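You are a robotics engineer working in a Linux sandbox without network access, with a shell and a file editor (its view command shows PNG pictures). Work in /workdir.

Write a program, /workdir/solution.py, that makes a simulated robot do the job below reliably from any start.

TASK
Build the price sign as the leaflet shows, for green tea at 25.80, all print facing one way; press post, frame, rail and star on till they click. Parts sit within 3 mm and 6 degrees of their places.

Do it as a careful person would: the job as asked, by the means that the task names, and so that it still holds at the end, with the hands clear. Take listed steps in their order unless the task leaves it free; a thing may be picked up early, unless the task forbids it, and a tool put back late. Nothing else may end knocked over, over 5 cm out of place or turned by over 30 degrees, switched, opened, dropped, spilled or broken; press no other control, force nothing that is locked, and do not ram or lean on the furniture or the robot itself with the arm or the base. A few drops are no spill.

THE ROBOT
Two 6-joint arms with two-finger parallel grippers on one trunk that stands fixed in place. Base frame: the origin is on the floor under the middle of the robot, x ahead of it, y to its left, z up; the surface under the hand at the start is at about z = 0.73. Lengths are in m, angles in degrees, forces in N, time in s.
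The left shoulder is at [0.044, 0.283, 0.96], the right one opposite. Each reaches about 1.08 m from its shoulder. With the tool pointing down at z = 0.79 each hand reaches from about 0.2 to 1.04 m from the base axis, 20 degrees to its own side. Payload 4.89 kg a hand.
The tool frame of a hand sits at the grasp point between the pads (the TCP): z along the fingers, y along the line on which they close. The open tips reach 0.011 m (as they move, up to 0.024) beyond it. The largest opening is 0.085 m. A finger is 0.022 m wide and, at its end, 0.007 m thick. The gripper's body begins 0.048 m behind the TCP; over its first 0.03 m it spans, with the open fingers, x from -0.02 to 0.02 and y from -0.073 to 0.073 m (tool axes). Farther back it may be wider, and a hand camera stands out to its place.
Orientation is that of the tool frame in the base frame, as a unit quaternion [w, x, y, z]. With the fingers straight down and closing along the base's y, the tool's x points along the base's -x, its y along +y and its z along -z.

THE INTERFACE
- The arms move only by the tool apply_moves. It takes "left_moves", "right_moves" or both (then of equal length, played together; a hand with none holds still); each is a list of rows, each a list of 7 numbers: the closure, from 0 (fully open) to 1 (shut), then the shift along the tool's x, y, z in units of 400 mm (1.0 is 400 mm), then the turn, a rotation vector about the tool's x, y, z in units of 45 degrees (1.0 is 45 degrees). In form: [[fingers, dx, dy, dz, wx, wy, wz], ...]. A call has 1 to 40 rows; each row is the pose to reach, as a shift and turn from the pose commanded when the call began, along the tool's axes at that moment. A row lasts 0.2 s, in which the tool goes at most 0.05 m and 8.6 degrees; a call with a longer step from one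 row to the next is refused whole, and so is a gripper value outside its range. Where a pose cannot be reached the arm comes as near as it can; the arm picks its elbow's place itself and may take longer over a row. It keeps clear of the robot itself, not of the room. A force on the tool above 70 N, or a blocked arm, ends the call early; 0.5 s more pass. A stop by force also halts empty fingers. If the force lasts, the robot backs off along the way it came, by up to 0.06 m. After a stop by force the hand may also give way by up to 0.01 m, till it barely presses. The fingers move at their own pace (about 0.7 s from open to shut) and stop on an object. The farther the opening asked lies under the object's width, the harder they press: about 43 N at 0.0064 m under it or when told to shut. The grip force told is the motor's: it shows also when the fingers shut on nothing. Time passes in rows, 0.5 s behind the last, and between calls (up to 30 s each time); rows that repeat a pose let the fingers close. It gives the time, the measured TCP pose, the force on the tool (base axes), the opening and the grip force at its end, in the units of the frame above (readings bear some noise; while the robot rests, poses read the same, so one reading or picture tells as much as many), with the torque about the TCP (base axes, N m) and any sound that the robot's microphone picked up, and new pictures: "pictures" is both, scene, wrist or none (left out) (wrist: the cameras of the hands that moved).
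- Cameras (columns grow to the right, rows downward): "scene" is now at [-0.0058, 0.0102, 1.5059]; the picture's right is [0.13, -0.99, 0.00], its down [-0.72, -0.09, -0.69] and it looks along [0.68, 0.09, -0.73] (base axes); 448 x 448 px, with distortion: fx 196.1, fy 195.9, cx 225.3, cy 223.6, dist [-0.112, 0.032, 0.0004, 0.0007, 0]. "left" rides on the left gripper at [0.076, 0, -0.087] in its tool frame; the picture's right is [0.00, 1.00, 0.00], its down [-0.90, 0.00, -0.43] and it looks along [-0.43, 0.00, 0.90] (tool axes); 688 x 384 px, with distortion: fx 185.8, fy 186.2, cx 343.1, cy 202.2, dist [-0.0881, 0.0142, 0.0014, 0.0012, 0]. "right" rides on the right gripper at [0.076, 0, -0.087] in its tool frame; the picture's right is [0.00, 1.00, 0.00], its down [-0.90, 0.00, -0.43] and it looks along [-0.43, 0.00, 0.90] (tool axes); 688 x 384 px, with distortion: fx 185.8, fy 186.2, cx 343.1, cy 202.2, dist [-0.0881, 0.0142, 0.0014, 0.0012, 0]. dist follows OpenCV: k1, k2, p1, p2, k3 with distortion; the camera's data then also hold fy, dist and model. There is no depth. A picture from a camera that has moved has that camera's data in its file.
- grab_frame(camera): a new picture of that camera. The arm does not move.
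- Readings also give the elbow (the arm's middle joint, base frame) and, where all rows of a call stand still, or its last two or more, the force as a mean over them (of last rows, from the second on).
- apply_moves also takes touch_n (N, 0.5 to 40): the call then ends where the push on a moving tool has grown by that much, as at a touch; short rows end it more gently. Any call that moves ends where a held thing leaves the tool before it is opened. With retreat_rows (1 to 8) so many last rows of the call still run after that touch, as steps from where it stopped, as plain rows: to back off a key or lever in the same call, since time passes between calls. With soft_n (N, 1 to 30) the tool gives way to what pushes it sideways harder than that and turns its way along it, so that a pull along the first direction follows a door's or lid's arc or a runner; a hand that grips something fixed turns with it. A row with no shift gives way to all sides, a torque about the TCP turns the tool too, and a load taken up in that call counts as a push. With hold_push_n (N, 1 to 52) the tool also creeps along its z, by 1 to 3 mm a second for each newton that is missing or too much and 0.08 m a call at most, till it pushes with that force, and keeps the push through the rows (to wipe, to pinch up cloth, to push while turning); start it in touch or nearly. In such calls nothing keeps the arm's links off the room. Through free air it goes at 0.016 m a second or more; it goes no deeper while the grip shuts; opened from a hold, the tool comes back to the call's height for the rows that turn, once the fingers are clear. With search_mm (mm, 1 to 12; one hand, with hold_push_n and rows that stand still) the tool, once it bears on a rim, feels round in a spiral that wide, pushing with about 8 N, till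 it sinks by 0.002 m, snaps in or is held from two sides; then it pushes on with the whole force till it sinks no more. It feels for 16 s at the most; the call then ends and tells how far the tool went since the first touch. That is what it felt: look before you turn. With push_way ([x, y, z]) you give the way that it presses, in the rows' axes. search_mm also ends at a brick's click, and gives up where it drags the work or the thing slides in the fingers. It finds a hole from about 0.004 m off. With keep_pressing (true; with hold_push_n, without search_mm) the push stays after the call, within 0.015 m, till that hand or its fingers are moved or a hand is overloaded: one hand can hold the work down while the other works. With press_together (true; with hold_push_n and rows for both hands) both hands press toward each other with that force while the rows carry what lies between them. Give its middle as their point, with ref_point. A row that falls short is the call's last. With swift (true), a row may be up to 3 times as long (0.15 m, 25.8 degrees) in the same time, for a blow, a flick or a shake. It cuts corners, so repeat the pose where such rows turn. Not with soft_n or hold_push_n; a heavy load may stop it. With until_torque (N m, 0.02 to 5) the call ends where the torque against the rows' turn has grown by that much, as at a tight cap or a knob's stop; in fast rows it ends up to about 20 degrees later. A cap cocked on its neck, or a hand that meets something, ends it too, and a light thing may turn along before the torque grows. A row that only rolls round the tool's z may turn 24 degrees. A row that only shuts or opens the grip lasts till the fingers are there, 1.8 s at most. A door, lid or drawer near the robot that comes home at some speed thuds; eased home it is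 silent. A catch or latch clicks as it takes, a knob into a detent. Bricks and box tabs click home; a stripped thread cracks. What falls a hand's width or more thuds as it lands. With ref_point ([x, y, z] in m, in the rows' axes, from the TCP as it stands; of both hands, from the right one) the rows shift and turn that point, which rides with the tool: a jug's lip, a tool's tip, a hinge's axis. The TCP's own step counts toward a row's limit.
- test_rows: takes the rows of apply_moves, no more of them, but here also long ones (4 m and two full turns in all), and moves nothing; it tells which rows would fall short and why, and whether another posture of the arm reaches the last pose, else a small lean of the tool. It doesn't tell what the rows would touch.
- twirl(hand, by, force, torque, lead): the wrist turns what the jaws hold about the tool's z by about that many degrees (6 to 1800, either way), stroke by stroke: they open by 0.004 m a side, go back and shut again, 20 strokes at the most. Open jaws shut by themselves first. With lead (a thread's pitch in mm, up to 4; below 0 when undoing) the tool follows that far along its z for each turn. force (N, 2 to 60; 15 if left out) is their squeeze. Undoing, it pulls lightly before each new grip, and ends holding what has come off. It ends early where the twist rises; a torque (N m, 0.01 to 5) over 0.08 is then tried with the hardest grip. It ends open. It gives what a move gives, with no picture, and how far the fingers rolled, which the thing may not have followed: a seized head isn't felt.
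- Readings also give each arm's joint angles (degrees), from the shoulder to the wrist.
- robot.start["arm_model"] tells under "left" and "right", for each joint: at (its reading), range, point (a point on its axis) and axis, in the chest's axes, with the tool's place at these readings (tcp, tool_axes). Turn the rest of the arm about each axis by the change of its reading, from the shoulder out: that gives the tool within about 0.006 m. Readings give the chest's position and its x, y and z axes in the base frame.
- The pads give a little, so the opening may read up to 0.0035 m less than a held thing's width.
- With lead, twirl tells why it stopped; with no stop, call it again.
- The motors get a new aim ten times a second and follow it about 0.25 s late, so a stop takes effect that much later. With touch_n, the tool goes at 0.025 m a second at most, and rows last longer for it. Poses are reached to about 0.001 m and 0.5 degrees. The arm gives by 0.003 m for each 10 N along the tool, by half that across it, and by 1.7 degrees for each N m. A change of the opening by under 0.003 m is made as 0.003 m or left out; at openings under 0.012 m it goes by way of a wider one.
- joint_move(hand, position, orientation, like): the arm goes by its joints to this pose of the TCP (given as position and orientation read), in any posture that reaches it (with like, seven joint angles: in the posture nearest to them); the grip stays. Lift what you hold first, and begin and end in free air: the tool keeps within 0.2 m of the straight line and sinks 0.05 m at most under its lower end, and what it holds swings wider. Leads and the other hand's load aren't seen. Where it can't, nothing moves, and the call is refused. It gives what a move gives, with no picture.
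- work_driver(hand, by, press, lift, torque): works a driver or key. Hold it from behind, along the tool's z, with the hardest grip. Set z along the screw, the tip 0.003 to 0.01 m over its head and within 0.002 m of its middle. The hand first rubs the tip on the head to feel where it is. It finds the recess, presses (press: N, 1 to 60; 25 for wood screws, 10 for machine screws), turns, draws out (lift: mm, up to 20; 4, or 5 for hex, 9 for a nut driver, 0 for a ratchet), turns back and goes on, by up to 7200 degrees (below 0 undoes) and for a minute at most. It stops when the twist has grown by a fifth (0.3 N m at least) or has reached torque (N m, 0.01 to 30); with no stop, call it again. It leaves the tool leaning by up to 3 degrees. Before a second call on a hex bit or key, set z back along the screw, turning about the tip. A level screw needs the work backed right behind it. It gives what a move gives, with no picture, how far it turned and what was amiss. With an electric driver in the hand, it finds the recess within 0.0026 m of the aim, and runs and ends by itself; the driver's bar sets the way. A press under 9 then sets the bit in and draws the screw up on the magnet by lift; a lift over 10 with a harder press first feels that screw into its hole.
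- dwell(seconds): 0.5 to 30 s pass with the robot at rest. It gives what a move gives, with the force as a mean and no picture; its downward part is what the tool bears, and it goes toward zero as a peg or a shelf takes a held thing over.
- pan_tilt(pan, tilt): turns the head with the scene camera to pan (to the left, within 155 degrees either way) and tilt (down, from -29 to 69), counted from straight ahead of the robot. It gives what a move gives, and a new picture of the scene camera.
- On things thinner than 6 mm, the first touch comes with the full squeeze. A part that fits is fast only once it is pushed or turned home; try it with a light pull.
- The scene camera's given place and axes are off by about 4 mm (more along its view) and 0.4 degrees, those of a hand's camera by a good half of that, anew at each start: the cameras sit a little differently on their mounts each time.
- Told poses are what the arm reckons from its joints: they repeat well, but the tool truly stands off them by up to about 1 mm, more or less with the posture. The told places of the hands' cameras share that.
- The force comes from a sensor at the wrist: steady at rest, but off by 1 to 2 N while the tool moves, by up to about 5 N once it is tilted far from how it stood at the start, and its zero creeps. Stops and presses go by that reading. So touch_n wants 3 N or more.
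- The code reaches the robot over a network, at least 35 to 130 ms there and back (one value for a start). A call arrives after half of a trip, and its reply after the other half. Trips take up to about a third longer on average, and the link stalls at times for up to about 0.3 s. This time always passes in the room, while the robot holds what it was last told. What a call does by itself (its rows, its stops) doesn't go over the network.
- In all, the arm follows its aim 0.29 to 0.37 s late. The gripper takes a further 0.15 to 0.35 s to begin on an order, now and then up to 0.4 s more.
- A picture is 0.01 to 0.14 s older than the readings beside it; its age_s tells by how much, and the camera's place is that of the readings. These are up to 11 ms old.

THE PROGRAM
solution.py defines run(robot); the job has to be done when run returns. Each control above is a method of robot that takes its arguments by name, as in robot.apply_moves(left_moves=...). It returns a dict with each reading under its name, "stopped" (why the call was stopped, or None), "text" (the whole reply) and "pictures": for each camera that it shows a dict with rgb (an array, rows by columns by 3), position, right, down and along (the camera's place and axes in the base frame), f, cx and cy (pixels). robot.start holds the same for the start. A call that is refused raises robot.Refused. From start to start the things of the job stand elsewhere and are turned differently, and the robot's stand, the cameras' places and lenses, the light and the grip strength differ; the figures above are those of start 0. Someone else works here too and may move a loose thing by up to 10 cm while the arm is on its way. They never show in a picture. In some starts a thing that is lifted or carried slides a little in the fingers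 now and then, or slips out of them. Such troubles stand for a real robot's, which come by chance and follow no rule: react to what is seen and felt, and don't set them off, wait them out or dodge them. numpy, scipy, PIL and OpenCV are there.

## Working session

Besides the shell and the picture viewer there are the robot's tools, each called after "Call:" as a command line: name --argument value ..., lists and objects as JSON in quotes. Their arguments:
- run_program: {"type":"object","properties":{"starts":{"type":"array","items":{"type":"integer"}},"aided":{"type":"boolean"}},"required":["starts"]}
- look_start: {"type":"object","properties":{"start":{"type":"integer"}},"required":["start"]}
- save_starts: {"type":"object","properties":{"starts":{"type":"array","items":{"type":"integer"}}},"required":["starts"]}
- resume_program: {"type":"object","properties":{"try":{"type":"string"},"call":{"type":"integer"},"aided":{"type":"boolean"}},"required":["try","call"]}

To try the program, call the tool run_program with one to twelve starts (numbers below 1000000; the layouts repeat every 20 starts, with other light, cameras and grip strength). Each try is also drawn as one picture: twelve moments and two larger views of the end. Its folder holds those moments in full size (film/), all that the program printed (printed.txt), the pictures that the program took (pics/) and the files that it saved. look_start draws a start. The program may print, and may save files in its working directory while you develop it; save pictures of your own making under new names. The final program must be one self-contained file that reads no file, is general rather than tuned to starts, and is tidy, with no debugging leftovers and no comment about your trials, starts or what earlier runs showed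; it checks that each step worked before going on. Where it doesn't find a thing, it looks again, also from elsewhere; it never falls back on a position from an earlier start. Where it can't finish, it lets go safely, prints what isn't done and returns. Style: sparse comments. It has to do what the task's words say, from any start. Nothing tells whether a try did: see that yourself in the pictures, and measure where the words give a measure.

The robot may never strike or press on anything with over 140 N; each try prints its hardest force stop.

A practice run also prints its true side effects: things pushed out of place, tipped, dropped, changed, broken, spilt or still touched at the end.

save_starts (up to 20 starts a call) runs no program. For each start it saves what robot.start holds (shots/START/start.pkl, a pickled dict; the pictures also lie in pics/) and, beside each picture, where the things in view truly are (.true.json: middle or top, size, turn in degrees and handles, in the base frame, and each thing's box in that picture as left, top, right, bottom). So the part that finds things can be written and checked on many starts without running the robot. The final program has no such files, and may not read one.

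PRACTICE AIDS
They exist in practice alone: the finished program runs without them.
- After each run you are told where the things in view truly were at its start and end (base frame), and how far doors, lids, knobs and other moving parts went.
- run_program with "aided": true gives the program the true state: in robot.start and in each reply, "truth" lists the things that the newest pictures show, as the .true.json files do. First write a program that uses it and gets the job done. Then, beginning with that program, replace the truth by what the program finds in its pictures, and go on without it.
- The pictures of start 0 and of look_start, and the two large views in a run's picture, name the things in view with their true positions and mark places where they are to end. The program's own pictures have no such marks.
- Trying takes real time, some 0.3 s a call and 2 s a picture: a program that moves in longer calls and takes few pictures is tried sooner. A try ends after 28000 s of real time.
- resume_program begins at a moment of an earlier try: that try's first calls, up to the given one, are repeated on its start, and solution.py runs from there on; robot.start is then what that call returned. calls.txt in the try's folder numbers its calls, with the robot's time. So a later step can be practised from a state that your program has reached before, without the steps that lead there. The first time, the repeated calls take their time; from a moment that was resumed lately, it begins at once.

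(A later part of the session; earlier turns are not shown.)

```bash
cd /workdir && sed -n 100,690p src/g_job.py
```

```text
class Handler(Bench):
    """Takes loose things, passes them from hand to hand and sets them down."""

    def opening(self, hand, name, grip):
        """The opening with which the hand can close in on a part, or None."""
        goal = self.poses[name] @ grip.approach
        if apply(goal, hand_boxes(grip.width).skin(1.0))[:, 2].min() < TABLE + 0.0003:
            return None
        if self.arms[hand].solve(raised(goal, 0.04)) is None or self.gauge(hand, grip.width, [name])(goal) < 0.0003:
            return None
        for spare in (0.02, 0.011, 0.006)[:3 if name in self.stray else 2]:
            width = min(grip.width + spare, OPEN)
            clearance = self.gauge(hand, width, [name])
            if (all(clearance(goal @ shift(z=-d)) > 0.0005 + d / 12 for d in (0.0, 0.015, 0.03, BACK_OFF))
                    and fingers_fit(name, grip, width)):
                return width
        return None

    def delivers(self, hand, name, grip, width, targets, rise):
        """Whether the hand, with this grip, can lower a part to one of the targets from so far above and let go."""
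        clearance = self.gauge(hand, width + 0.008, [name], loaded=False)
        return any(all(clearance(raised(goal, d)) > 0.001 for d in np.linspace(0, rise, 4))
                   and clearance(goal @ shift(z=-BACK_OFF)) > 0.001 for goal in (T @ grip for T in targets))

    def final_grips(self, hand, name, targets, rise):
        return [g for g in GRIPS[name] if self.delivers(hand, name, g.T, g.width, targets, rise)]

    def effort(self, hand, T, grip):
        """The cost of a grip on a part at T; grips like one that has missed cost more."""
        goal = T @ grip.approach
        missed = sum(np.linalg.norm(goal[:3, 3] - M[:3, 3]) < 0.025 and abs(goal[:3, 1] @ M[:3, 1]) > 0.8 for M in self.missed)
        return grip.cost + self.strain(hand, goal) + 1.5 * missed

    def plan(self, name, targets, rise):
        """The easiest hand, grip and opening for taking a part straight to one of the targets."""
        T = self.poses[name]
        options = [(self.effort(h, T, g) + self.strain(h, P @ g.T), h, g, P) for h in HANDS for g in GRIPS[name] for P in targets]
        for _, hand, grip, target in cheapest(options):
            width = self.opening(hand, name, grip)
            if width and self.delivers(hand, name, grip.T, grip.width, [target], rise):
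                return hand, grip, width
        return None

    def plan_any(self, name, targets, rise):
        """The easiest hand, grip and opening for picking a part up at all, best so that the other hand can take it."""
        T, grips = self.poses[name], pinches(name, -self.poses[name][2, :3])
        finals = {h: self.final_grips(h, name, targets, rise) for h in HANDS}
        flips = [F for F in (THINGS[name].flips if name in self.unread else [np.eye(4)]) if F[1, 1] > 0]
        plans = []
        for cost, hand, grip in cheapest([(self.effort(h, T, g), h, g) for h in HANDS for g in grips]):
            if len(plans) >= 25 or plans and cost > min(p[0] for p in plans):
                break
            width = self.opening(hand, name, grip)
            if width:
                onward = [any(room_between(F @ grip.T, grip.width, g) > 0.008 for g in finals[OTHER[hand]]) for F in flips]
                plans.append((cost + 2 * (1 - np.mean(onward)) + 0.01 / (width - grip.width), hand, grip, width))
        return cheapest(plans)[0][1:] if plans else None

    def close_up(self, name, hand, again):
        """Looks at a part from near by: from its front if it stands in its place, else from several sides."""
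        centre, T = self.middle(name), self.poses[name]
        distance = 0.17 + 0.5 * np.ptp(THINGS[name].skin, axis=0).max() / 2
        if name in self.stray or again:
            views = self.look_round(spaced(apply(T, THINGS[name].skin), 30), distance, 2, [name], again)
        else:
            outward = np.degrees(np.arctan2(centre[1] - 0.4 * SIDE[hand], centre[0]))
            facing = outward + wrap(2 * (np.degrees(np.arctan2(T[1, 1], T[0, 1])) - outward)) / 2 * (abs(T[2, 1]) < 0.7)
            yaws = sorted(facing + np.arange(-60, 61, 20), key=lambda a: abs(a - facing) + 0.7 * abs(a - outward))
            self.fingers(hand, OPEN)
            views = self.glance(hand, self.vantage(hand, centre, distance, yaws, 38))
        spread = leeway(5, 5, 4, 6, 6, 6) if name in self.stray else leeway(5, 5, 3, 2, 2, 4)
        found = [(self.refit(name, views, spread), self.poses[name])]
        for y in (0, 14) if name == "frame" else ():
            found += [(self.refit(name, views, start=T @ mm(y=y) @ turn("z", 180) @ mm(y=-y)) - 0.05, self.poses[name])]
        quality, self.poses[name] = max(found, key=lambda f: f[0])
        if not quality > 0:
            self.mistaken.append((name, centre))
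            raise Trouble(f"the {name} is not where it was")
        if name in self.unread:
            self.read_print(name, views)
        elif name == "rail":
            self.poses[name] = tab_side(self.poses[name], views, self.standing([name]))
        elif name in FRONTS and not again and print_match(name, self.poses[name], views[0], self.standing([name])) < -0.06:
            raise Trouble(f"the print of the {name} is not where it was")
        elif name in GLYPHS:
            scores = np.max([digit_scores(view, self.poses[name]) for view in views], axis=0)
            if scores.max() > max(scores[list(GLYPHS).index(name)] + 0.05, 0.6):
                raise Trouble(f"another tile stands in the place of the {name}")
        self.home[name] = self.poses[name]
        return views

    def pinch(self, name, hand, grip, width):
        """Closes in on a part and grips it. For one that lies flat the bevelled tips must go right down."""
        goal, fallen = self.poses[name] @ grip.approach, name in self.stray and not self.holder(name)
        self.line(hand, goal @ shift(z=-BACK_OFF + 0.01))
        self.line(hand, goal @ shift(z=0.002 * fallen), 0.005, touch_n=6)
        if apart(self.tool[hand], goal)[0] < 0.003:
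            self.fingers(hand, 0.0)
            if -0.004 - 0.06 * grip.width < self.width[hand] - grip.width < 0.003 and self.width[hand] > EMPTY:
                self.held[hand] = (name, grip.T @ twist(untwist(inv(goal) @ self.tool[hand]) * [1, 0, 1, 0, 1, 0]))
                return
            self.fingers(hand, width)
        self.line(hand, goal @ shift(z=-BACK_OFF))
        self.missed += [goal] * fallen
        raise Trouble(f"the grip on the {name} missed")

    def pushes(self, name):
        """Free pushes on a part, first those that leave the most room round it: the tips' start and their shift."""
        points, others, found = apply(self.poses[name], THINGS[name].skin), self.standing([name]), []
        flat = np.c_[points[:, :2], np.full(len(points), TABLE + 0.004)]
        least = min(others.distance(points).min(), 0) - 0.002
        for yaw, aside, length in itertools.product(range(0, 360, 15), (0, 0.03, -0.03), (0.025, 0.05, 0.1, 0.15)):
            lane = shift(*points.mean(0)[:2]) @ turn("z", yaw) @ shift(y=aside)
            met = [p for p in apply(inv(lane), points) if abs(p[1]) < 0.011]
            way = lane[:3, 0] * length
            inside = np.all(np.abs((flat + way)[:, :2] - self.area.mean(1)) < np.ptp(self.area, axis=1) / 2 - 0.01)
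            if met and inside and all(others.distance(points + s * way).min() > least for s in (0.25, 0.5, 0.75, 1)):
                x, _, z = min(met, key=lambda p: p[0])
                room = np.minimum(others.distance(flat + way), 0.04)
                found.append((0.1 * (length + abs(aside)) - room.min() - room.mean(),
                              lane @ shift(x - 0.018, 0, max(z - 0.008, TABLE + 0.001)), lane[:3, 0] * (length + 0.007)))
        return [push[1:] for push in cheapest(found)]

    def nudge(self, name):
        """Pushes a fallen part that cannot be pinched toward open table, with the shut fingers."""
        gauges = {h: (self.gauge(h, 0.0), self.gauge(h, 0.0, [name])) for h in HANDS}
        for (start, way), tilt, hand, yaw in itertools.product(self.pushes(name), (0, 30, -30), HANDS, (0, 90, 180, 270)):
            T = start @ turn("z", yaw) @ mm(z=abs(tilt) / 5) @ turn("y", tilt) @ DOWN @ shift(z=-tip(0))
            (whole, rest), back = gauges[hand], shift(z=-BACK_OFF)
            if (all(whole(P) > 0.0005 for P in between(T, T @ back, 0.02, 5) + [T])
                    and all(rest(shift(*s * way) @ P) > 0.0005 for s in (0.25, 0.5, 0.75, 1) for P in (T, T @ back))):
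                self.fingers(hand, 0.0)
                self.travel(hand, T @ back)
                self.line(hand, T, 0.005, touch_n=6)
                self.line(hand, shift(*way) @ self.tool[hand], 0.005, touch_n=8)
                self.line(hand, self.tool[hand] @ back)
                return

    def pick_up(self, name, targets, rise, again):
        plan = self.plan(name, targets, rise)
        views = self.close_up(name, plan[0] if plan else self.nearest_hand(name), again)
        plan = self.plan(name, targets, rise) or self.plan_any(name, targets, rise)
        if not plan or again == 4 and name in self.stray:
            if again and name in self.stray:
                self.nudge(name)
            raise Trouble(f"no way to take the {name}")
        hand, grip, width = plan
        self.fingers(hand, width)
        self.travel(hand, self.poses[name] @ grip.approach @ shift(z=-BACK_OFF))
        view, others = self.look(hand), self.standing([name], True)
        if fit(THINGS[name].shape, self.poses[name], [view], leeway(3, 3, 2, 2, 2, 3), others, 10.0, False)[1][0] < 0.6 * SEEN:
            if not again % 2:
                raise Trouble(f"the {name} is not where it was")
        self.refit(name, views + [view], leeway(2, 2, 2, 1.5, 1.5, 2), ends=False)
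        self.pinch(name, hand, grip, width)
        self.slots.pop(name, None)
        clearance, T = self.gauge(hand), self.tool[hand]
        rise = max((0.035, 0.02, 0.008), key=lambda d: min(clearance(raised(T, d)), 0.003)) if name in self.stray else 0.035
        self.line(hand, raised(T, rise), 0.01)
        return hand

    def let_go(self, hand):
        name = self.held[hand][0]
        self.poses[name] = self.carried(hand)
        self.held[hand] = None
        self.fingers(hand, self.width[hand] + 0.009)
        self.line(hand, self.tool[hand] @ shift(z=-BACK_OFF), 0.015)

    def set_down(self, hand, target):
        name, grip = self.held[hand]
        self.travel(hand, raised(target @ grip, 0.04))
        self.line(hand, raised(target @ grip, 0.022), 0.01)
        self.line(hand, raised(target @ grip, -0.008), 0.004, touch_n=6)
        self.let_go(hand)
        self.poses[name] = target

    def open_spots(self):
        """Points of the table, in reach of both hands, that have little standing near them."""
        spots = np.stack(np.meshgrid(np.arange(max(self.area[0, 0] + 0.13, 0.38), 0.72, 0.02),
                                     np.arange(-0.3, 0.31, 0.02), [TABLE]), -1).reshape(-1, 3)
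        room = np.minimum(self.standing().distance(spots + [0, 0, 0.03]), 0.12) - 0.1 * np.abs(spots[:, 1])
        chosen = []
        for spot in spots[np.argsort(-room)]:
            if len(chosen) < 3 and all(np.linalg.norm(spot - other) > 0.12 for other in chosen):
                chosen.append(spot)
        return chosen

    def put_away(self, hand, targets=()):
        """Sets down what the hand holds: at one of the targets, or else on an open part of the table."""
        (name, grip), targets = self.held[hand], list(targets)
        for spot, yaw in itertools.product(self.open_spots(), (0, 90, -90, 45, -45)):
            T = turn("z", yaw) @ DOWN @ inv(grip)
            points = apply(T, THINGS[name].skin)
            targets.append(shift(*spot - [*points[:, :2].mean(0), min(points[:, 2].min(), -tip(0) - 0.002)]) @ T)
        clearance = self.gauge(hand)
        for target in targets:
            above = raised(target @ grip, 0.04)
            if (self.delivers(hand, name, grip, self.width[hand], [target], 0.04) and clearance(above) > 0.01
                    and self.route(hand, above)):
                return self.set_down(hand, target)
        raise Trouble(f"no place to set the {name} down")

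    def meet(self, hand, partners, width):
        """Brings the held part over open table, such that the other hand, so far open, can reach one of these
        poses relative to it. Gives the number of that pose, or None."""
        (name, grip), other = self.held[hand], OTHER[hand]
        self.park(other)
        places = [raised(shift(*spot), height) for spot in self.open_spots() for height in (0.16, 0.25, 0.34)]
        centred, options = shift(*-THINGS[name].skin.mean(0)), []
        for (k, partner), R in itertools.product(enumerate(partners), ATTITUDES):
            ways = np.array([R @ grip[:3, 2], R @ partner[:3, 2]])
            if ways[:, 2].max() < 0.3 and ways[:, 0].min() > -0.5 and SIDE[hand] * (ways[0, 1] - ways[1, 1]) < 0.3:
                for P in (place @ pose(R=R) @ centred for place in places):
                    cost = self.strain(hand, P @ grip) + self.strain(other, P @ partner) + ways.sum(0) @ (-0.3, 0, 0.7)
                    options.append((cost + 2 * abs(P[1, 3]) + 2 * P[2, 3] + 0.1 * k, k, P))
        mine, theirs, failures = self.gauge(hand), self.gauge(other, width), 0
        backs = [shift(z=-d) for d in (0, BACK_OFF, 2 * BACK_OFF)]
        for _, k, P in cheapest(options)[:400]:
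            if all(mine(P @ grip @ B) > 0.03 and theirs(P @ partners[k] @ B) > 0.025 for B in backs):
                beside = self.gauge(other, width, [name], P @ grip)
                if all(beside(P @ partners[k] @ B) > 0.004 for B in backs):
                    if self.reaches(hand, P @ grip):
                        self.fingers(other, width)
                        return k
                    failures += 1
                    if failures > 3:
                        break
        return None

    def measure(self, hand, views):
        """Finds how the held part sits in the hand."""
        name = self.held[hand][0]
        pads, found = self.tool[hand] @ shift(z=tip(self.width[hand]) - 0.008), []
        for angle in (0, 12, -12, 25, -25, 45, -45):
            start = pads @ turn("y", angle) @ inv(pads) @ self.carried(hand)
            found.append((self.refit(name, views, leeway(4, 4, 4, 4, 4, 4), start, False) - abs(angle) / 300, self.poses[name]))
            if found[0][0] > 0.45:
                break
        quality, self.poses[name] = max(found, key=lambda f: f[0])
        if not quality > 0:
            raise Trouble(f"the {name} does not show in the hand")
        self.held[hand] = (name, inv(self.poses[name]) @ self.tool[hand])

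    def show_print(self, hand, again):
        """Holds a part up to the other hand's camera, to learn which way round it is."""
        name, other = self.held[hand][0], OTHER[hand]
        face = FRONTS[name][0]
< truncated lines 249-271 >
...     finals = self.final_grips(hand, name, targets, rise)
            grips = list(itertools.islice((g for g in sorted(pinches(name), key=lambda g: g.cost)
                                           if gap(g) > 0.008 and fingers_fit(name, g, min(g.width + 0.02, OPEN))
                                           and any(room_between(g.T, g.width, f) > 0.008 for f in finals)), 4))
        grips = [g for g in grips if g.width == grips[0].width][:8]
        width = min(grips[0].width + 0.02, OPEN) if grips else OPEN
        k = self.meet(hand, [g.approach for g in grips], width)
        if k is None:
            raise Trouble(f"the other hand cannot take the {name}")
        grip = grips[k]
        self.travel(other, self.carried(hand) @ grip.approach @ shift(z=-2 * BACK_OFF))
        views = [self.look(hand), self.look(other)]
        self.measure(hand, views)
        self.line(other, self.carried(hand) @ grip.approach @ shift(z=-BACK_OFF), 0.015)
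        self.measure(hand, views + [self.look(other)])
        self.pinch(name, other, grip, width)
        self.let_go(hand)
        self.park(hand)
        return other

    def fetch(self, name, targets, rise, again):
        """Gets a part into a hand that can bring it to one of the targets."""
        hand = self.holder(name) or self.pick_up(name, targets, rise, again)
        for _ in range(4):
            if name in self.unread:
                self.show_print(hand, again)
            grip = self.held[hand][1]
            if (name not in self.unread and any(close(g.T, grip, 0.02, 20) for g in GRIPS[name])
                    and self.delivers(hand, name, grip, self.width[hand], targets, rise)):
                return hand
            hand = self.hand_over(hand, targets, rise)
        raise Trouble(f"no good grip on the {name}")


class Job(Handler):
    """Puts the sign together."""

    def site(self):
        """A free place for the sign, where both hands reach it and see its two faces."""
        others = self.standing(["foot"])
        room = Boxes.spans([(-130, 130, -75, 75, 20, 100)]).skin(0.02)
        places = [shift(x, y, TABLE) @ turn("z", 180) for x in np.arange(max(self.area[0, 0] + 0.13, 0.38), 0.6, 0.01)
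                  for y in np.arange(-0.1, 0.16, 0.01)]
        return max(places, key=lambda T: min(others.distance(apply(T, room)).min(), 0.07)
                   - 0.1 * abs(T[1, 3] - 0.02) - 0.1 * abs(T[0, 3] - 0.45))

    def set_foot(self, again):
        site = self.site()
        if self.holder("foot") or not close(self.poses["foot"], site, 0.02, 10):
            self.set_down(self.fetch("foot", [site], 0.04, again), site)
        for hand in HANDS:
            self.fingers(hand, OPEN)
            if not self.calibrate(hand):
                raise Trouble("the foot is not where it was")
            self.park(hand)
        self.built.append("foot")

    def find_sign(self):
        name = "frame" if "frame" in self.built else "foot"
        before, centre, views = self.poses[name], self.middle(name), []
        for again in range(2):
            views += self.look_about(centre, self.built, again)
            T = self.search(name, views, centre[:2, None] + [-0.15, 0.15], [before],
                            stances=[shift(z=before[2, 3] - TABLE)], skip=self.built)
            if T is not None:
                for part in self.built:
                    self.poses[part] = T @ inv(before) @ self.poses[part]
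                return
        raise Trouble("the sign is lost")

    def witness(self, hand, target, beside, again):
        """Puts the free hand where its camera sees the sign, along the line on which the other hand closes."""
        easy = -60 * SIDE[hand]
        self.fingers(hand, OPEN)
        along = easy + wrap(2 * (heading(beside @ turn("z", 90)) - easy)) / 2
        yaws = np.roll(sorted(along + np.arange(-60, 61, 20), key=lambda a: abs(a - along) + 0.5 * abs(a - easy))[:5], -again)
        for pitch in (60, 45):
            if self.reaches(hand, self.vantage(hand, target, 0.25, yaws, pitch, beside)):
                return
        raise Trouble("no view of the sign")

    def aligner(self, step, hand):
        """A function that measures the held part and the sign together, with both hands' cameras, and tells
        whether the part showed."""
        sign, grip = {name: self.poses[name] for name in self.built}, self.held[hand][1]
        pivot = pose(self.middle(step.guides[0]))
        pads = shift(z=tip(self.width[hand]) - 0.008)
        moved = lambda x: pivot @ twist(x[:6]) @ inv(pivot)
        slid = lambda x: pads @ twist(x[6:12]) @ inv(pads) @ inv(grip)
        level = 0.2 if step.guides[0] == "foot" else 0.7
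        spread = np.r_[leeway(3, 3, 1.5, level, level, 2), leeway(4, 0.5, 8, 0.5, 4, 0.5), leeway(1, 1, 2, 0.15, 0.15, 0.15)]
        last, count = np.zeros(18), 1 + len(step.guides)
        merit = lambda x, quality: mean(quality[::count]) + 0.3 * mean(quality) - np.abs(x - last)[[8, 10]] @ (2, 0.2)
        slides = [(down, 0) for down in (5, 10, 15, 20, -6)] + [(0, s * a) for a in (7, 15, 24, 35) for s in (1, -1)]

        def align():
            own, other = self.look(hand), self.look(OTHER[hand])
            tool, items = self.tool[hand], []
            for view, camera in ((own, lambda x: inv(own.T)), (other, lambda x: inv(other.T @ twist(x[12:])))):
                items.append((view, THINGS[step.name].shape, lambda x, c=camera: c(x) @ tool @ slid(x)))
                items += [(view, THINGS[n].shape, lambda x, c=camera, T=sign[n]: c(x) @ moved(x) @ T) for n in step.guides]
            others = self.standing(step.guides, True)
            x, quality = adjust(items, spread, others, 10.0, last.copy())
            for down, tilt in slides:
                if not quality[::count].min() > 0.75:
                    guess = np.r_[x[:6], leeway(0, 0, down, 0, tilt, 0), x[12:]]
                    found = adjust(items, np.maximum(spread, np.abs(guess) / 2), others, 6.0, guess)
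                    x, quality = max((x, quality), found, key=lambda f: merit(*f))
            part, *guides = quality[count:]
            if not np.nanmax(guides + [0]) > SEEN:
                raise SignMoved("the sign is not where it was")
            if not part > SEEN:
                x[6:12] = last[6:12]
            last[:] = x
            self.poses.update({name: moved(x) @ T for name, T in sign.items()})
            self.held[hand] = (step.name, inv(slid(x)))
            if abs(x[10]) > np.radians(12):
                raise Trouble(f"the {step.name} has turned in the hand")
            if step.name == "rail" and part > SEEN and channel_shows(self.carried(hand), own):
                self.held[hand] = ("rail", inv(slid(x) @ RAIL_OVER))
                raise Trouble("the rail is upside down")
            return part > SEEN

        return align

    def clicked(self):
        return any("snap" in sound or "click" in sound for sound in self.heard)

    def push(self, hand, force, **options):
        self.follow(hand, [self.tool[hand]] * 4, hold_push_n=force, push_way=(-self.tool[hand][2, :3]).tolist(), **options)

    def press_home(self, hand, forces):
        """Pushes harder and harder till it clicks."""
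        height = self.tool[hand][2, 3]
        for force in forces:
            if not self.clicked() and self.tool[hand][2, 3] > height - 0.005:
                self.push(hand, force)

    def insert(self, step, hand, again):
        """Lowers the held part into its place and lets go of it there."""
        name, guide = step.name, step.guides[0]
        place = min(step.places, key=lambda P: self.strain(hand, self.poses[guide] @ P @ self.held[hand][1]))
        seat = lambda: self.poses[guide] @ place
        above = lambda height: raised(seat() @ self.held[hand][1], height)
        short = lambda: self.tool[hand][2, 3] - above(0)[2, 3]
        top = max(apply(self.poses[n], THINGS[n].skin)[:, 2].max() for n in self.built)
        self.travel(hand, above(max(step.depth, top - seat()[2, 3]) + 0.02))
        target = apply(raised(seat(), step.depth + 0.01), THINGS[name].skin.mean(0))
        self.witness(OTHER[hand], target, above(step.depth / 2), again)
        aside = pose(step.aside * np.r_[unit((target - self.tool[OTHER[hand]][:3, 3])[:2]), 0.3])
        align = self.aligner(step, hand)
        seen = align()
        self.heard.clear()
        for attempt in range(3):
            for _ in range(3):
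                hover = step.depth + (0.006 if seen else 0.02)
                self.line(hand, aside @ above(max(short(), hover)), 0.01)
                self.line(hand, aside @ above(hover), 0.02)
                before, seen_before, seen = above(0), seen, align()
                if seen == seen_before and close(before, above(0), 0.002, 1.5):
                    break
            if not seen and not again:
                raise Trouble(f"the {name} does not show in the hand")
            self.settle(hand, above(step.depth + (0.004 if seen else 0.018)))
            touched = self.line(hand, above(-0.01), 0.003, touch_n=6)
            self.note("touch", step, hand, above(0))  # dev
            if touched and short() > 0.004 and attempt:
                self.push(hand, 10, search_mm=3 + attempt)
                touched = short() > -0.004
                self.note("search", step, hand, above(0))  # dev
            if touched and short() < 0.004:
                if step.clicks:
                    self.press_home(hand, (15, 22) if name == "post" else (15, 22, 32, 42))
                    self.note("pushed", step, hand, above(0))  # dev
                if self.clicked() or not step.clicks or name == "post" or attempt == 2:
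                    break
            self.line(hand, raised(self.tool[hand], step.depth + 0.006 - min(short(), step.depth)), 0.006)
        else:
            raise Trouble(f"the {name} does not go in")
        self.let_go(hand)
        self.poses[name] = self.poses[guide] @ step.places[0]

    def press_on_top(self, name):
        """Presses a part that sits in its place home, with the shut fingers."""
        top = self.poses[name] @ (mm(0, 14, 87) if name == "frame" else shift(z=THINGS[name].skin[:, 2].max()))
        options = [(h, top @ DOWN @ shift(z=-tip(0)) @ turn("z", a)) for h in HANDS for a in (0, 90, 180, 270)]
        options = [(h, T) for h, T in options if self.gauge(h, 0.0)(raised(T, 0.01)) > 0.002]
        if options:
            hand, T = min(options, key=lambda o: self.strain(*o))
            self.fingers(hand, 0.0)
            self.travel(hand, raised(T, 0.02))
            if self.line(hand, raised(T, -0.005), 0.003, touch_n=6):
                self.press_home(hand, (25, 35, 45, 52))
            self.line(hand, raised(T, 0.04))

    def shows(self, name, view):
        """Whether a picture shows a part in its place on the sign."""
        quality = fit(THINGS[name].shape, self.poses[name], [view], leeway(1, 1, 1, 2, 2, 1),
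                      self.standing([name], True), 4.0, False)[1]
        return not quality[0] < SEEN

    def seats(self, name):
        return [self.poses[step.guides[0]] @ place for step in STEPS if step.name == name for place in step.places]

    def mount_part(self, step, again):
        name, targets = step.name, self.seats(step.name)
        seated = lambda: not self.holder(name) and any(close(self.poses[name], T, 0.004, 6) for T in targets)
        if seated():
            self.close_up(name, self.nearest_hand(name), again + 1)
        stayed = seated()
        if not stayed:
            hand = self.fetch(name, targets, step.depth + 0.02, again)
            self.insert(step, hand, again)
            if not self.shows(name, self.look(OTHER[hand])):
                raise Trouble(f"the {name} did not stay in its place")
        if step.clicks and not self.clicked():
            self.press_on_top(name)
            if not self.clicked() and not (stayed and again > 2):
                raise Trouble(f"the {name} did not click")
            self.doubts += [f"no click was heard from the {name}"] * (not self.clicked())
        self.built.append(name)

    def persist(self, name, action):
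        """Tries a step several times, each time finding anew what was not where it should be."""
        lost, failures = None, 0
        for _ in range(16):
            try:
                if isinstance(lost, SignMoved):
                    self.find_sign()
                elif self.holder(name) and failures == 3:
                    self.stray.add(name)
                    self.put_away(self.holder(name))
                if lost and not self.holder(name):
                    self.find_again(name, failures, self.seats(name))
                return action(failures)
            except (Trouble, self.robot.Refused) as trouble:
                lost, failures = trouble, 0 if isinstance(trouble, Dropped) else failures + 1
                if failures > 6:
                    break
        raise Trouble(lost)

    def sort_tiles(self, again):
        if not self.read_tiles(again):
            raise Trouble("the tiles cannot be read")

    def prepare(self):
        self.survey()
        self.persist("foot", self.set_foot)
        self.persist("full rack", self.sort_tiles)

    def build(self):
        self.prepare()
        for step in STEPS:
            self.heard.clear()
            self.persist(step.name, lambda again: self.mount_part(step, again))
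        self.inspect()

    def inspect(self):
        """Looks the finished sign over from its front."""
        frame, views = self.poses["frame"], []
        hand, yaw = "left" if frame[1, 1] < 0 else "right", heading(frame) + 90
        self.park(OTHER[hand])
        self.fingers(hand, OPEN)
        for x in (-60, 60):
            views += self.glance(hand, self.vantage(hand, apply(frame, (x * MM, 0, 0.11)), 0.2, yaw + np.array([0, 20, -20]), 60))
        items = [(v, THINGS["frame"].shape, lambda x, v=v: inv(v.T) @ frame @ twist(x)) for v in views]
        x = adjust(items, leeway(3, 3, 2, 1, 1, 2), self.standing(["frame"], True))[0]
        for name in FRONTS:
            T = frame @ twist(x) @ inv(frame) @ self.poses[name]
            self.note2(name, T, views)  # dev
            if name in GLYPHS:
                right = any(digit_scores(v, T).argmax() == list(GLYPHS).index(name) for v in views)
            else:
                right = any(print_match(name, T, v, self.standing([name], True)) > 0 for v in views)
            if not right:
                self.doubts.append(f"the print of the {name} was not seen on the sign's front")

    def clear_hands(self):
        for loaded, hand in itertools.product((True, False), HANDS):
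            try:
                if loaded and self.held[hand]:
                    self.put_away(hand, [self.home[self.held[hand][0]]])
                elif not loaded:
                    self.park(hand)
            except (Trouble, self.robot.Refused) as trouble:
                self.doubts.append(str(trouble))
```

```bash
cd /workdir && cat replay.py; wc -l src/*
```

```text
# replay.py run start : the survey of a try, from its saved pictures
import sys,glob,json,pickle,time,resource,faulthandler,os
faulthandler.enable()
import numpy as np, cv2
sys.path.insert(0,'runs/'+sys.argv[1]) if os.environ.get('OLD') else None
import solution as S
class Done(Exception): pass
class R:
    Refused=KeyError
    def __init__(s):
        s.start=pickle.load(open('shots/%s/start.pkl'%sys.argv[2],'rb'))
        s.files=[f for f in sorted(glob.glob('runs/%s/pics/*.png'%sys.argv[1])) if '/000_' not in f]
        s.tool={}
    def apply_moves(s,**k):
        h='left' if 'left_moves' in k else 'right'; r=np.array(k[h+'_moves'][-1])
        T=job.tool[h]@S.twist(r[1:]*np.repeat([0.4,np.pi/4],3)); x,y,z,w=S.Rotation.from_matrix(T[:3,:3]).as_quat()
        return {h+'_position':T[:3,3],h+'_orientation':[w,x,y,z],h+'_width':0.085,h+'_contact_force':[0,0,0],'stopped':None}
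    def grab_frame(s,camera):
        if not s.files: raise Done
        f=s.files.pop(0); assert camera in f,(camera,f)
        return {'pictures':{camera:dict(json.load(open(f[:-3]+'json')),rgb=cv2.imread(f)[:,:,::-1].copy())}}
job=S.Job(R())
old=S.Bench.search
def search(s,name,*a,**k):
    t=time.time(); T=old(s,name,*a,**k)
    print(name,None if T is None else T[:3,3].round(3),'%.1fs'%(time.time()-t),'peak %d MB'%(resource.getrusage(0).ru_maxrss/1024),flush=True); return T
S.Bench.search=search
print('start peak %d MB'%(resource.getrusage(0).ru_maxrss/1024))
try: job.survey()
except Done: print('wants more pictures')
print(job.area)
   179 src/a_geom.py
   144 src/b_parts.py
   396 src/c_vision.py
   122 src/d_arm.py
   278 src/e_rig.py
   324 src/f_bench.py
   655 src/g_job.py
    12 src/z_main.py
  2110 total
```

```bash
cd /workdir && sed -n 1,100p src/g_job.py && cat runs/037_start123/printed.txt; ls runs/037_start123 | head; ls runs/037_start123/pics | wc -l
```

```text
# ---------------------------------------------------------------- the job

class Grip:
    """A way to hold a part: the tool's pose in the part's frame, and the width between the pads.
    It is given by the tips' deepest point (mm). With a roll the hand comes in askew, and the pads turn the part."""

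    def __init__(self, tips, width, tilt=0, flip=0, cost=0.0, axes=np.eye(4), roll=0):
        self.width, self.cost = width * MM, cost
        ends = mm(*tips) @ axes @ mm(z=11 * abs(np.sin(np.radians(tilt)))) @ turn("y", tilt) @ DOWN @ turn("z", 180 * flip)
        self.T = ends @ shift(z=-tip(self.width))
        self.approach = ends @ shift(z=-0.003) @ turn("x", roll) @ shift(z=0.003 - tip(self.width))


def make_grips():
    """The grips with which each part can be put in its place."""

    def family(tips, width, tilts=(0, 12, -12, 24, -24), cost=0.0, **more):
        return [Grip(tips, width, t, flip, cost + abs(t) / 20, **more) for t in tilts for flip in (0, 1)]

    grips = {"foot": family((0, 0, 16), 30.7) + family((0, 0, 16), 30.7, axes=turn("z", 90)),
             "post": [Grip((8 - 11 * np.cos(np.radians(t)), 0, 52 - 11 * np.sin(np.radians(t))), 20, -t, flip,
                           abs(t - 45) / 20 + 0.3 * (1 - flip)) for t in (45, 35, 55, 65) for flip in (0, 1)],
             "frame": family((0, 14, 68), 15.2),
             "card": family((0, 0, 38), 4),
             "rail": family((0, 0, 4), 23),
             "star": family((0, 0, 36), 6)}
    for roll in (8, -8, 15, -15):
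        grips["rail"] += family((0, 0, 4 + abs(roll) / 4), 23, (0,), abs(roll) / 12, roll=roll)
    for mark in PRICE:
        grips[mark] = [g for x in (0, 8, -8) if mark != "." or x == 0
                       for g in family((x, 0, 40), 6, (0, 10, -10), abs(x) / 20)]
    return {name: [g for g in grips[name] if fingers_fit(name, g, g.width + 0.02)] for name in grips}


def pinches(name, down=None):
    """All sorts of grips on a part, cheaper near its middle; if a way is given, those that point roughly along it."""
    thing, found = THINGS[name], []
    middle = np.average(thing.solid.c, axis=0, weights=thing.solid.h.prod(1)) / MM
    for c, h, jaws in zip(thing.holds.c / MM, thing.holds.h / MM, thing.jaws):
        for y, z in itertools.product(np.eye(3)[["xyz".index(a) for a in jaws]], np.r_[np.eye(3), -np.eye(3)]):
            x = np.cross(y, z)
            if not x.any() or h @ y > 39:
                continue
            span, depth = h @ abs(x), 2 * h @ abs(z)
            places = (middle - c) @ x + np.array([0, 15, -15, 30, -30, 55, -55, 95, -95])
            places = np.unique(np.r_[np.clip(places, 4 - span, span - 4), [span + 2, -span - 2] * int(span < 35)])
            for along, bite, tilt in itertools.product(places, (17, 10, 5.2, 3.3), (0, 25, -25, 50, -50)):
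                way = -z * np.cos(np.radians(tilt)) - x * np.sin(np.radians(tilt))
                if bite < depth + 4 and (down is None or way @ down > 0.45):
                    tips = c + along * x + (depth / 2 - bite) * z
                    brink = (along * np.sign(tilt) > span - 12 >= -4) + (abs(along) > span) + (h @ y > 35)
                    cost = np.linalg.norm(tips - middle) / 60 + 4 / min(bite, depth) + abs(tilt) / min(5 * bite, 50) + brink
                    found += [Grip(tips, 2 * h @ y, tilt, flip, cost, pose(R=np.c_[x, y, z])) for flip in (0, 1)]
    return found


def fingers_fit(name, grip, width):
    """Whether the fingers, this far open, pass a part on their way to a grip, and close on nothing else of it."""
    solid, opened = THINGS[name].solid, hand_boxes(width).skin(0.006)
    margin = min(0.0028, 0.4 * (width - grip.width))
    return (solid.distance(apply(grip.T, hand_boxes(grip.width + 0.002).skin(0.006))).min() > 0
            and all(solid.distance(apply(grip.approach @ shift(z=-d), opened)).min() > margin for d in (0, 0.02, 0.04)))


def room_between(first, width, second):
    """The gap that is left while one hand closes in for the second grip and the other, so wide, leaves the first.
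    There is none if they would have to face each other."""
    if first[:3, 2] @ second.approach[:3, 2] < -0.77:
        return 0.0
    leaving, coming = hand_boxes(width + 0.009), hand_boxes(min(second.width + 0.02, OPEN)).skin(0.009)
    return min(leaving.at(first @ shift(z=-a)).distance(apply(second.approach @ shift(z=-b), coming)).min()
               for a, b in ((0, 0), (0, 0.025), (0, 0.05), (0.025, 0), (0.05, 0)))


class Step:
    """Where a part goes on the first of its guides, how deep it goes in, whether it clicks, and how far aside it
    must be held so as not to hide its place."""

    def __init__(self, name, guides, place, depth, clicks=False, turns=(0,), aside=0):
        self.name, self.guides, self.depth, self.clicks, self.aside = name, guides, depth * MM, clicks, aside * MM
        self.places = [place @ turn("z", a) for a in turns]


def make_steps():
    tiles = [Step(mark, ["frame"], mm(x, -16, 24), 18.5) for mark, x in zip(PRICE, (TILE_EDGES[1:] + TILE_EDGES[:-1]) / 2)]
    return [Step("post", ["foot"], mm(z=12), 21, True, (0, 90, 180, 270)),
            Step("frame", ["foot", "post"], mm(z=72), 16, True),
            *sorted(tiles, key=lambda step: step.name != "."),
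            Step("card", ["frame"], mm(0, 14, 87.5), 58.5),
            Step("rail", ["frame"], mm(0, 14, 135.5), 11, True, (0, 180), aside=35),
            Step("star", ["frame", "rail"], mm(0, 14, 151.5), 12, True)]


GRIPS, STEPS = make_grips(), make_steps()
BACK_OFF = 0.05
ATTITUDES = Rotation.random(500, random_state=1).as_matrix()


calls.txt
film
film.png
pics
printed.txt
solution.py
296
```

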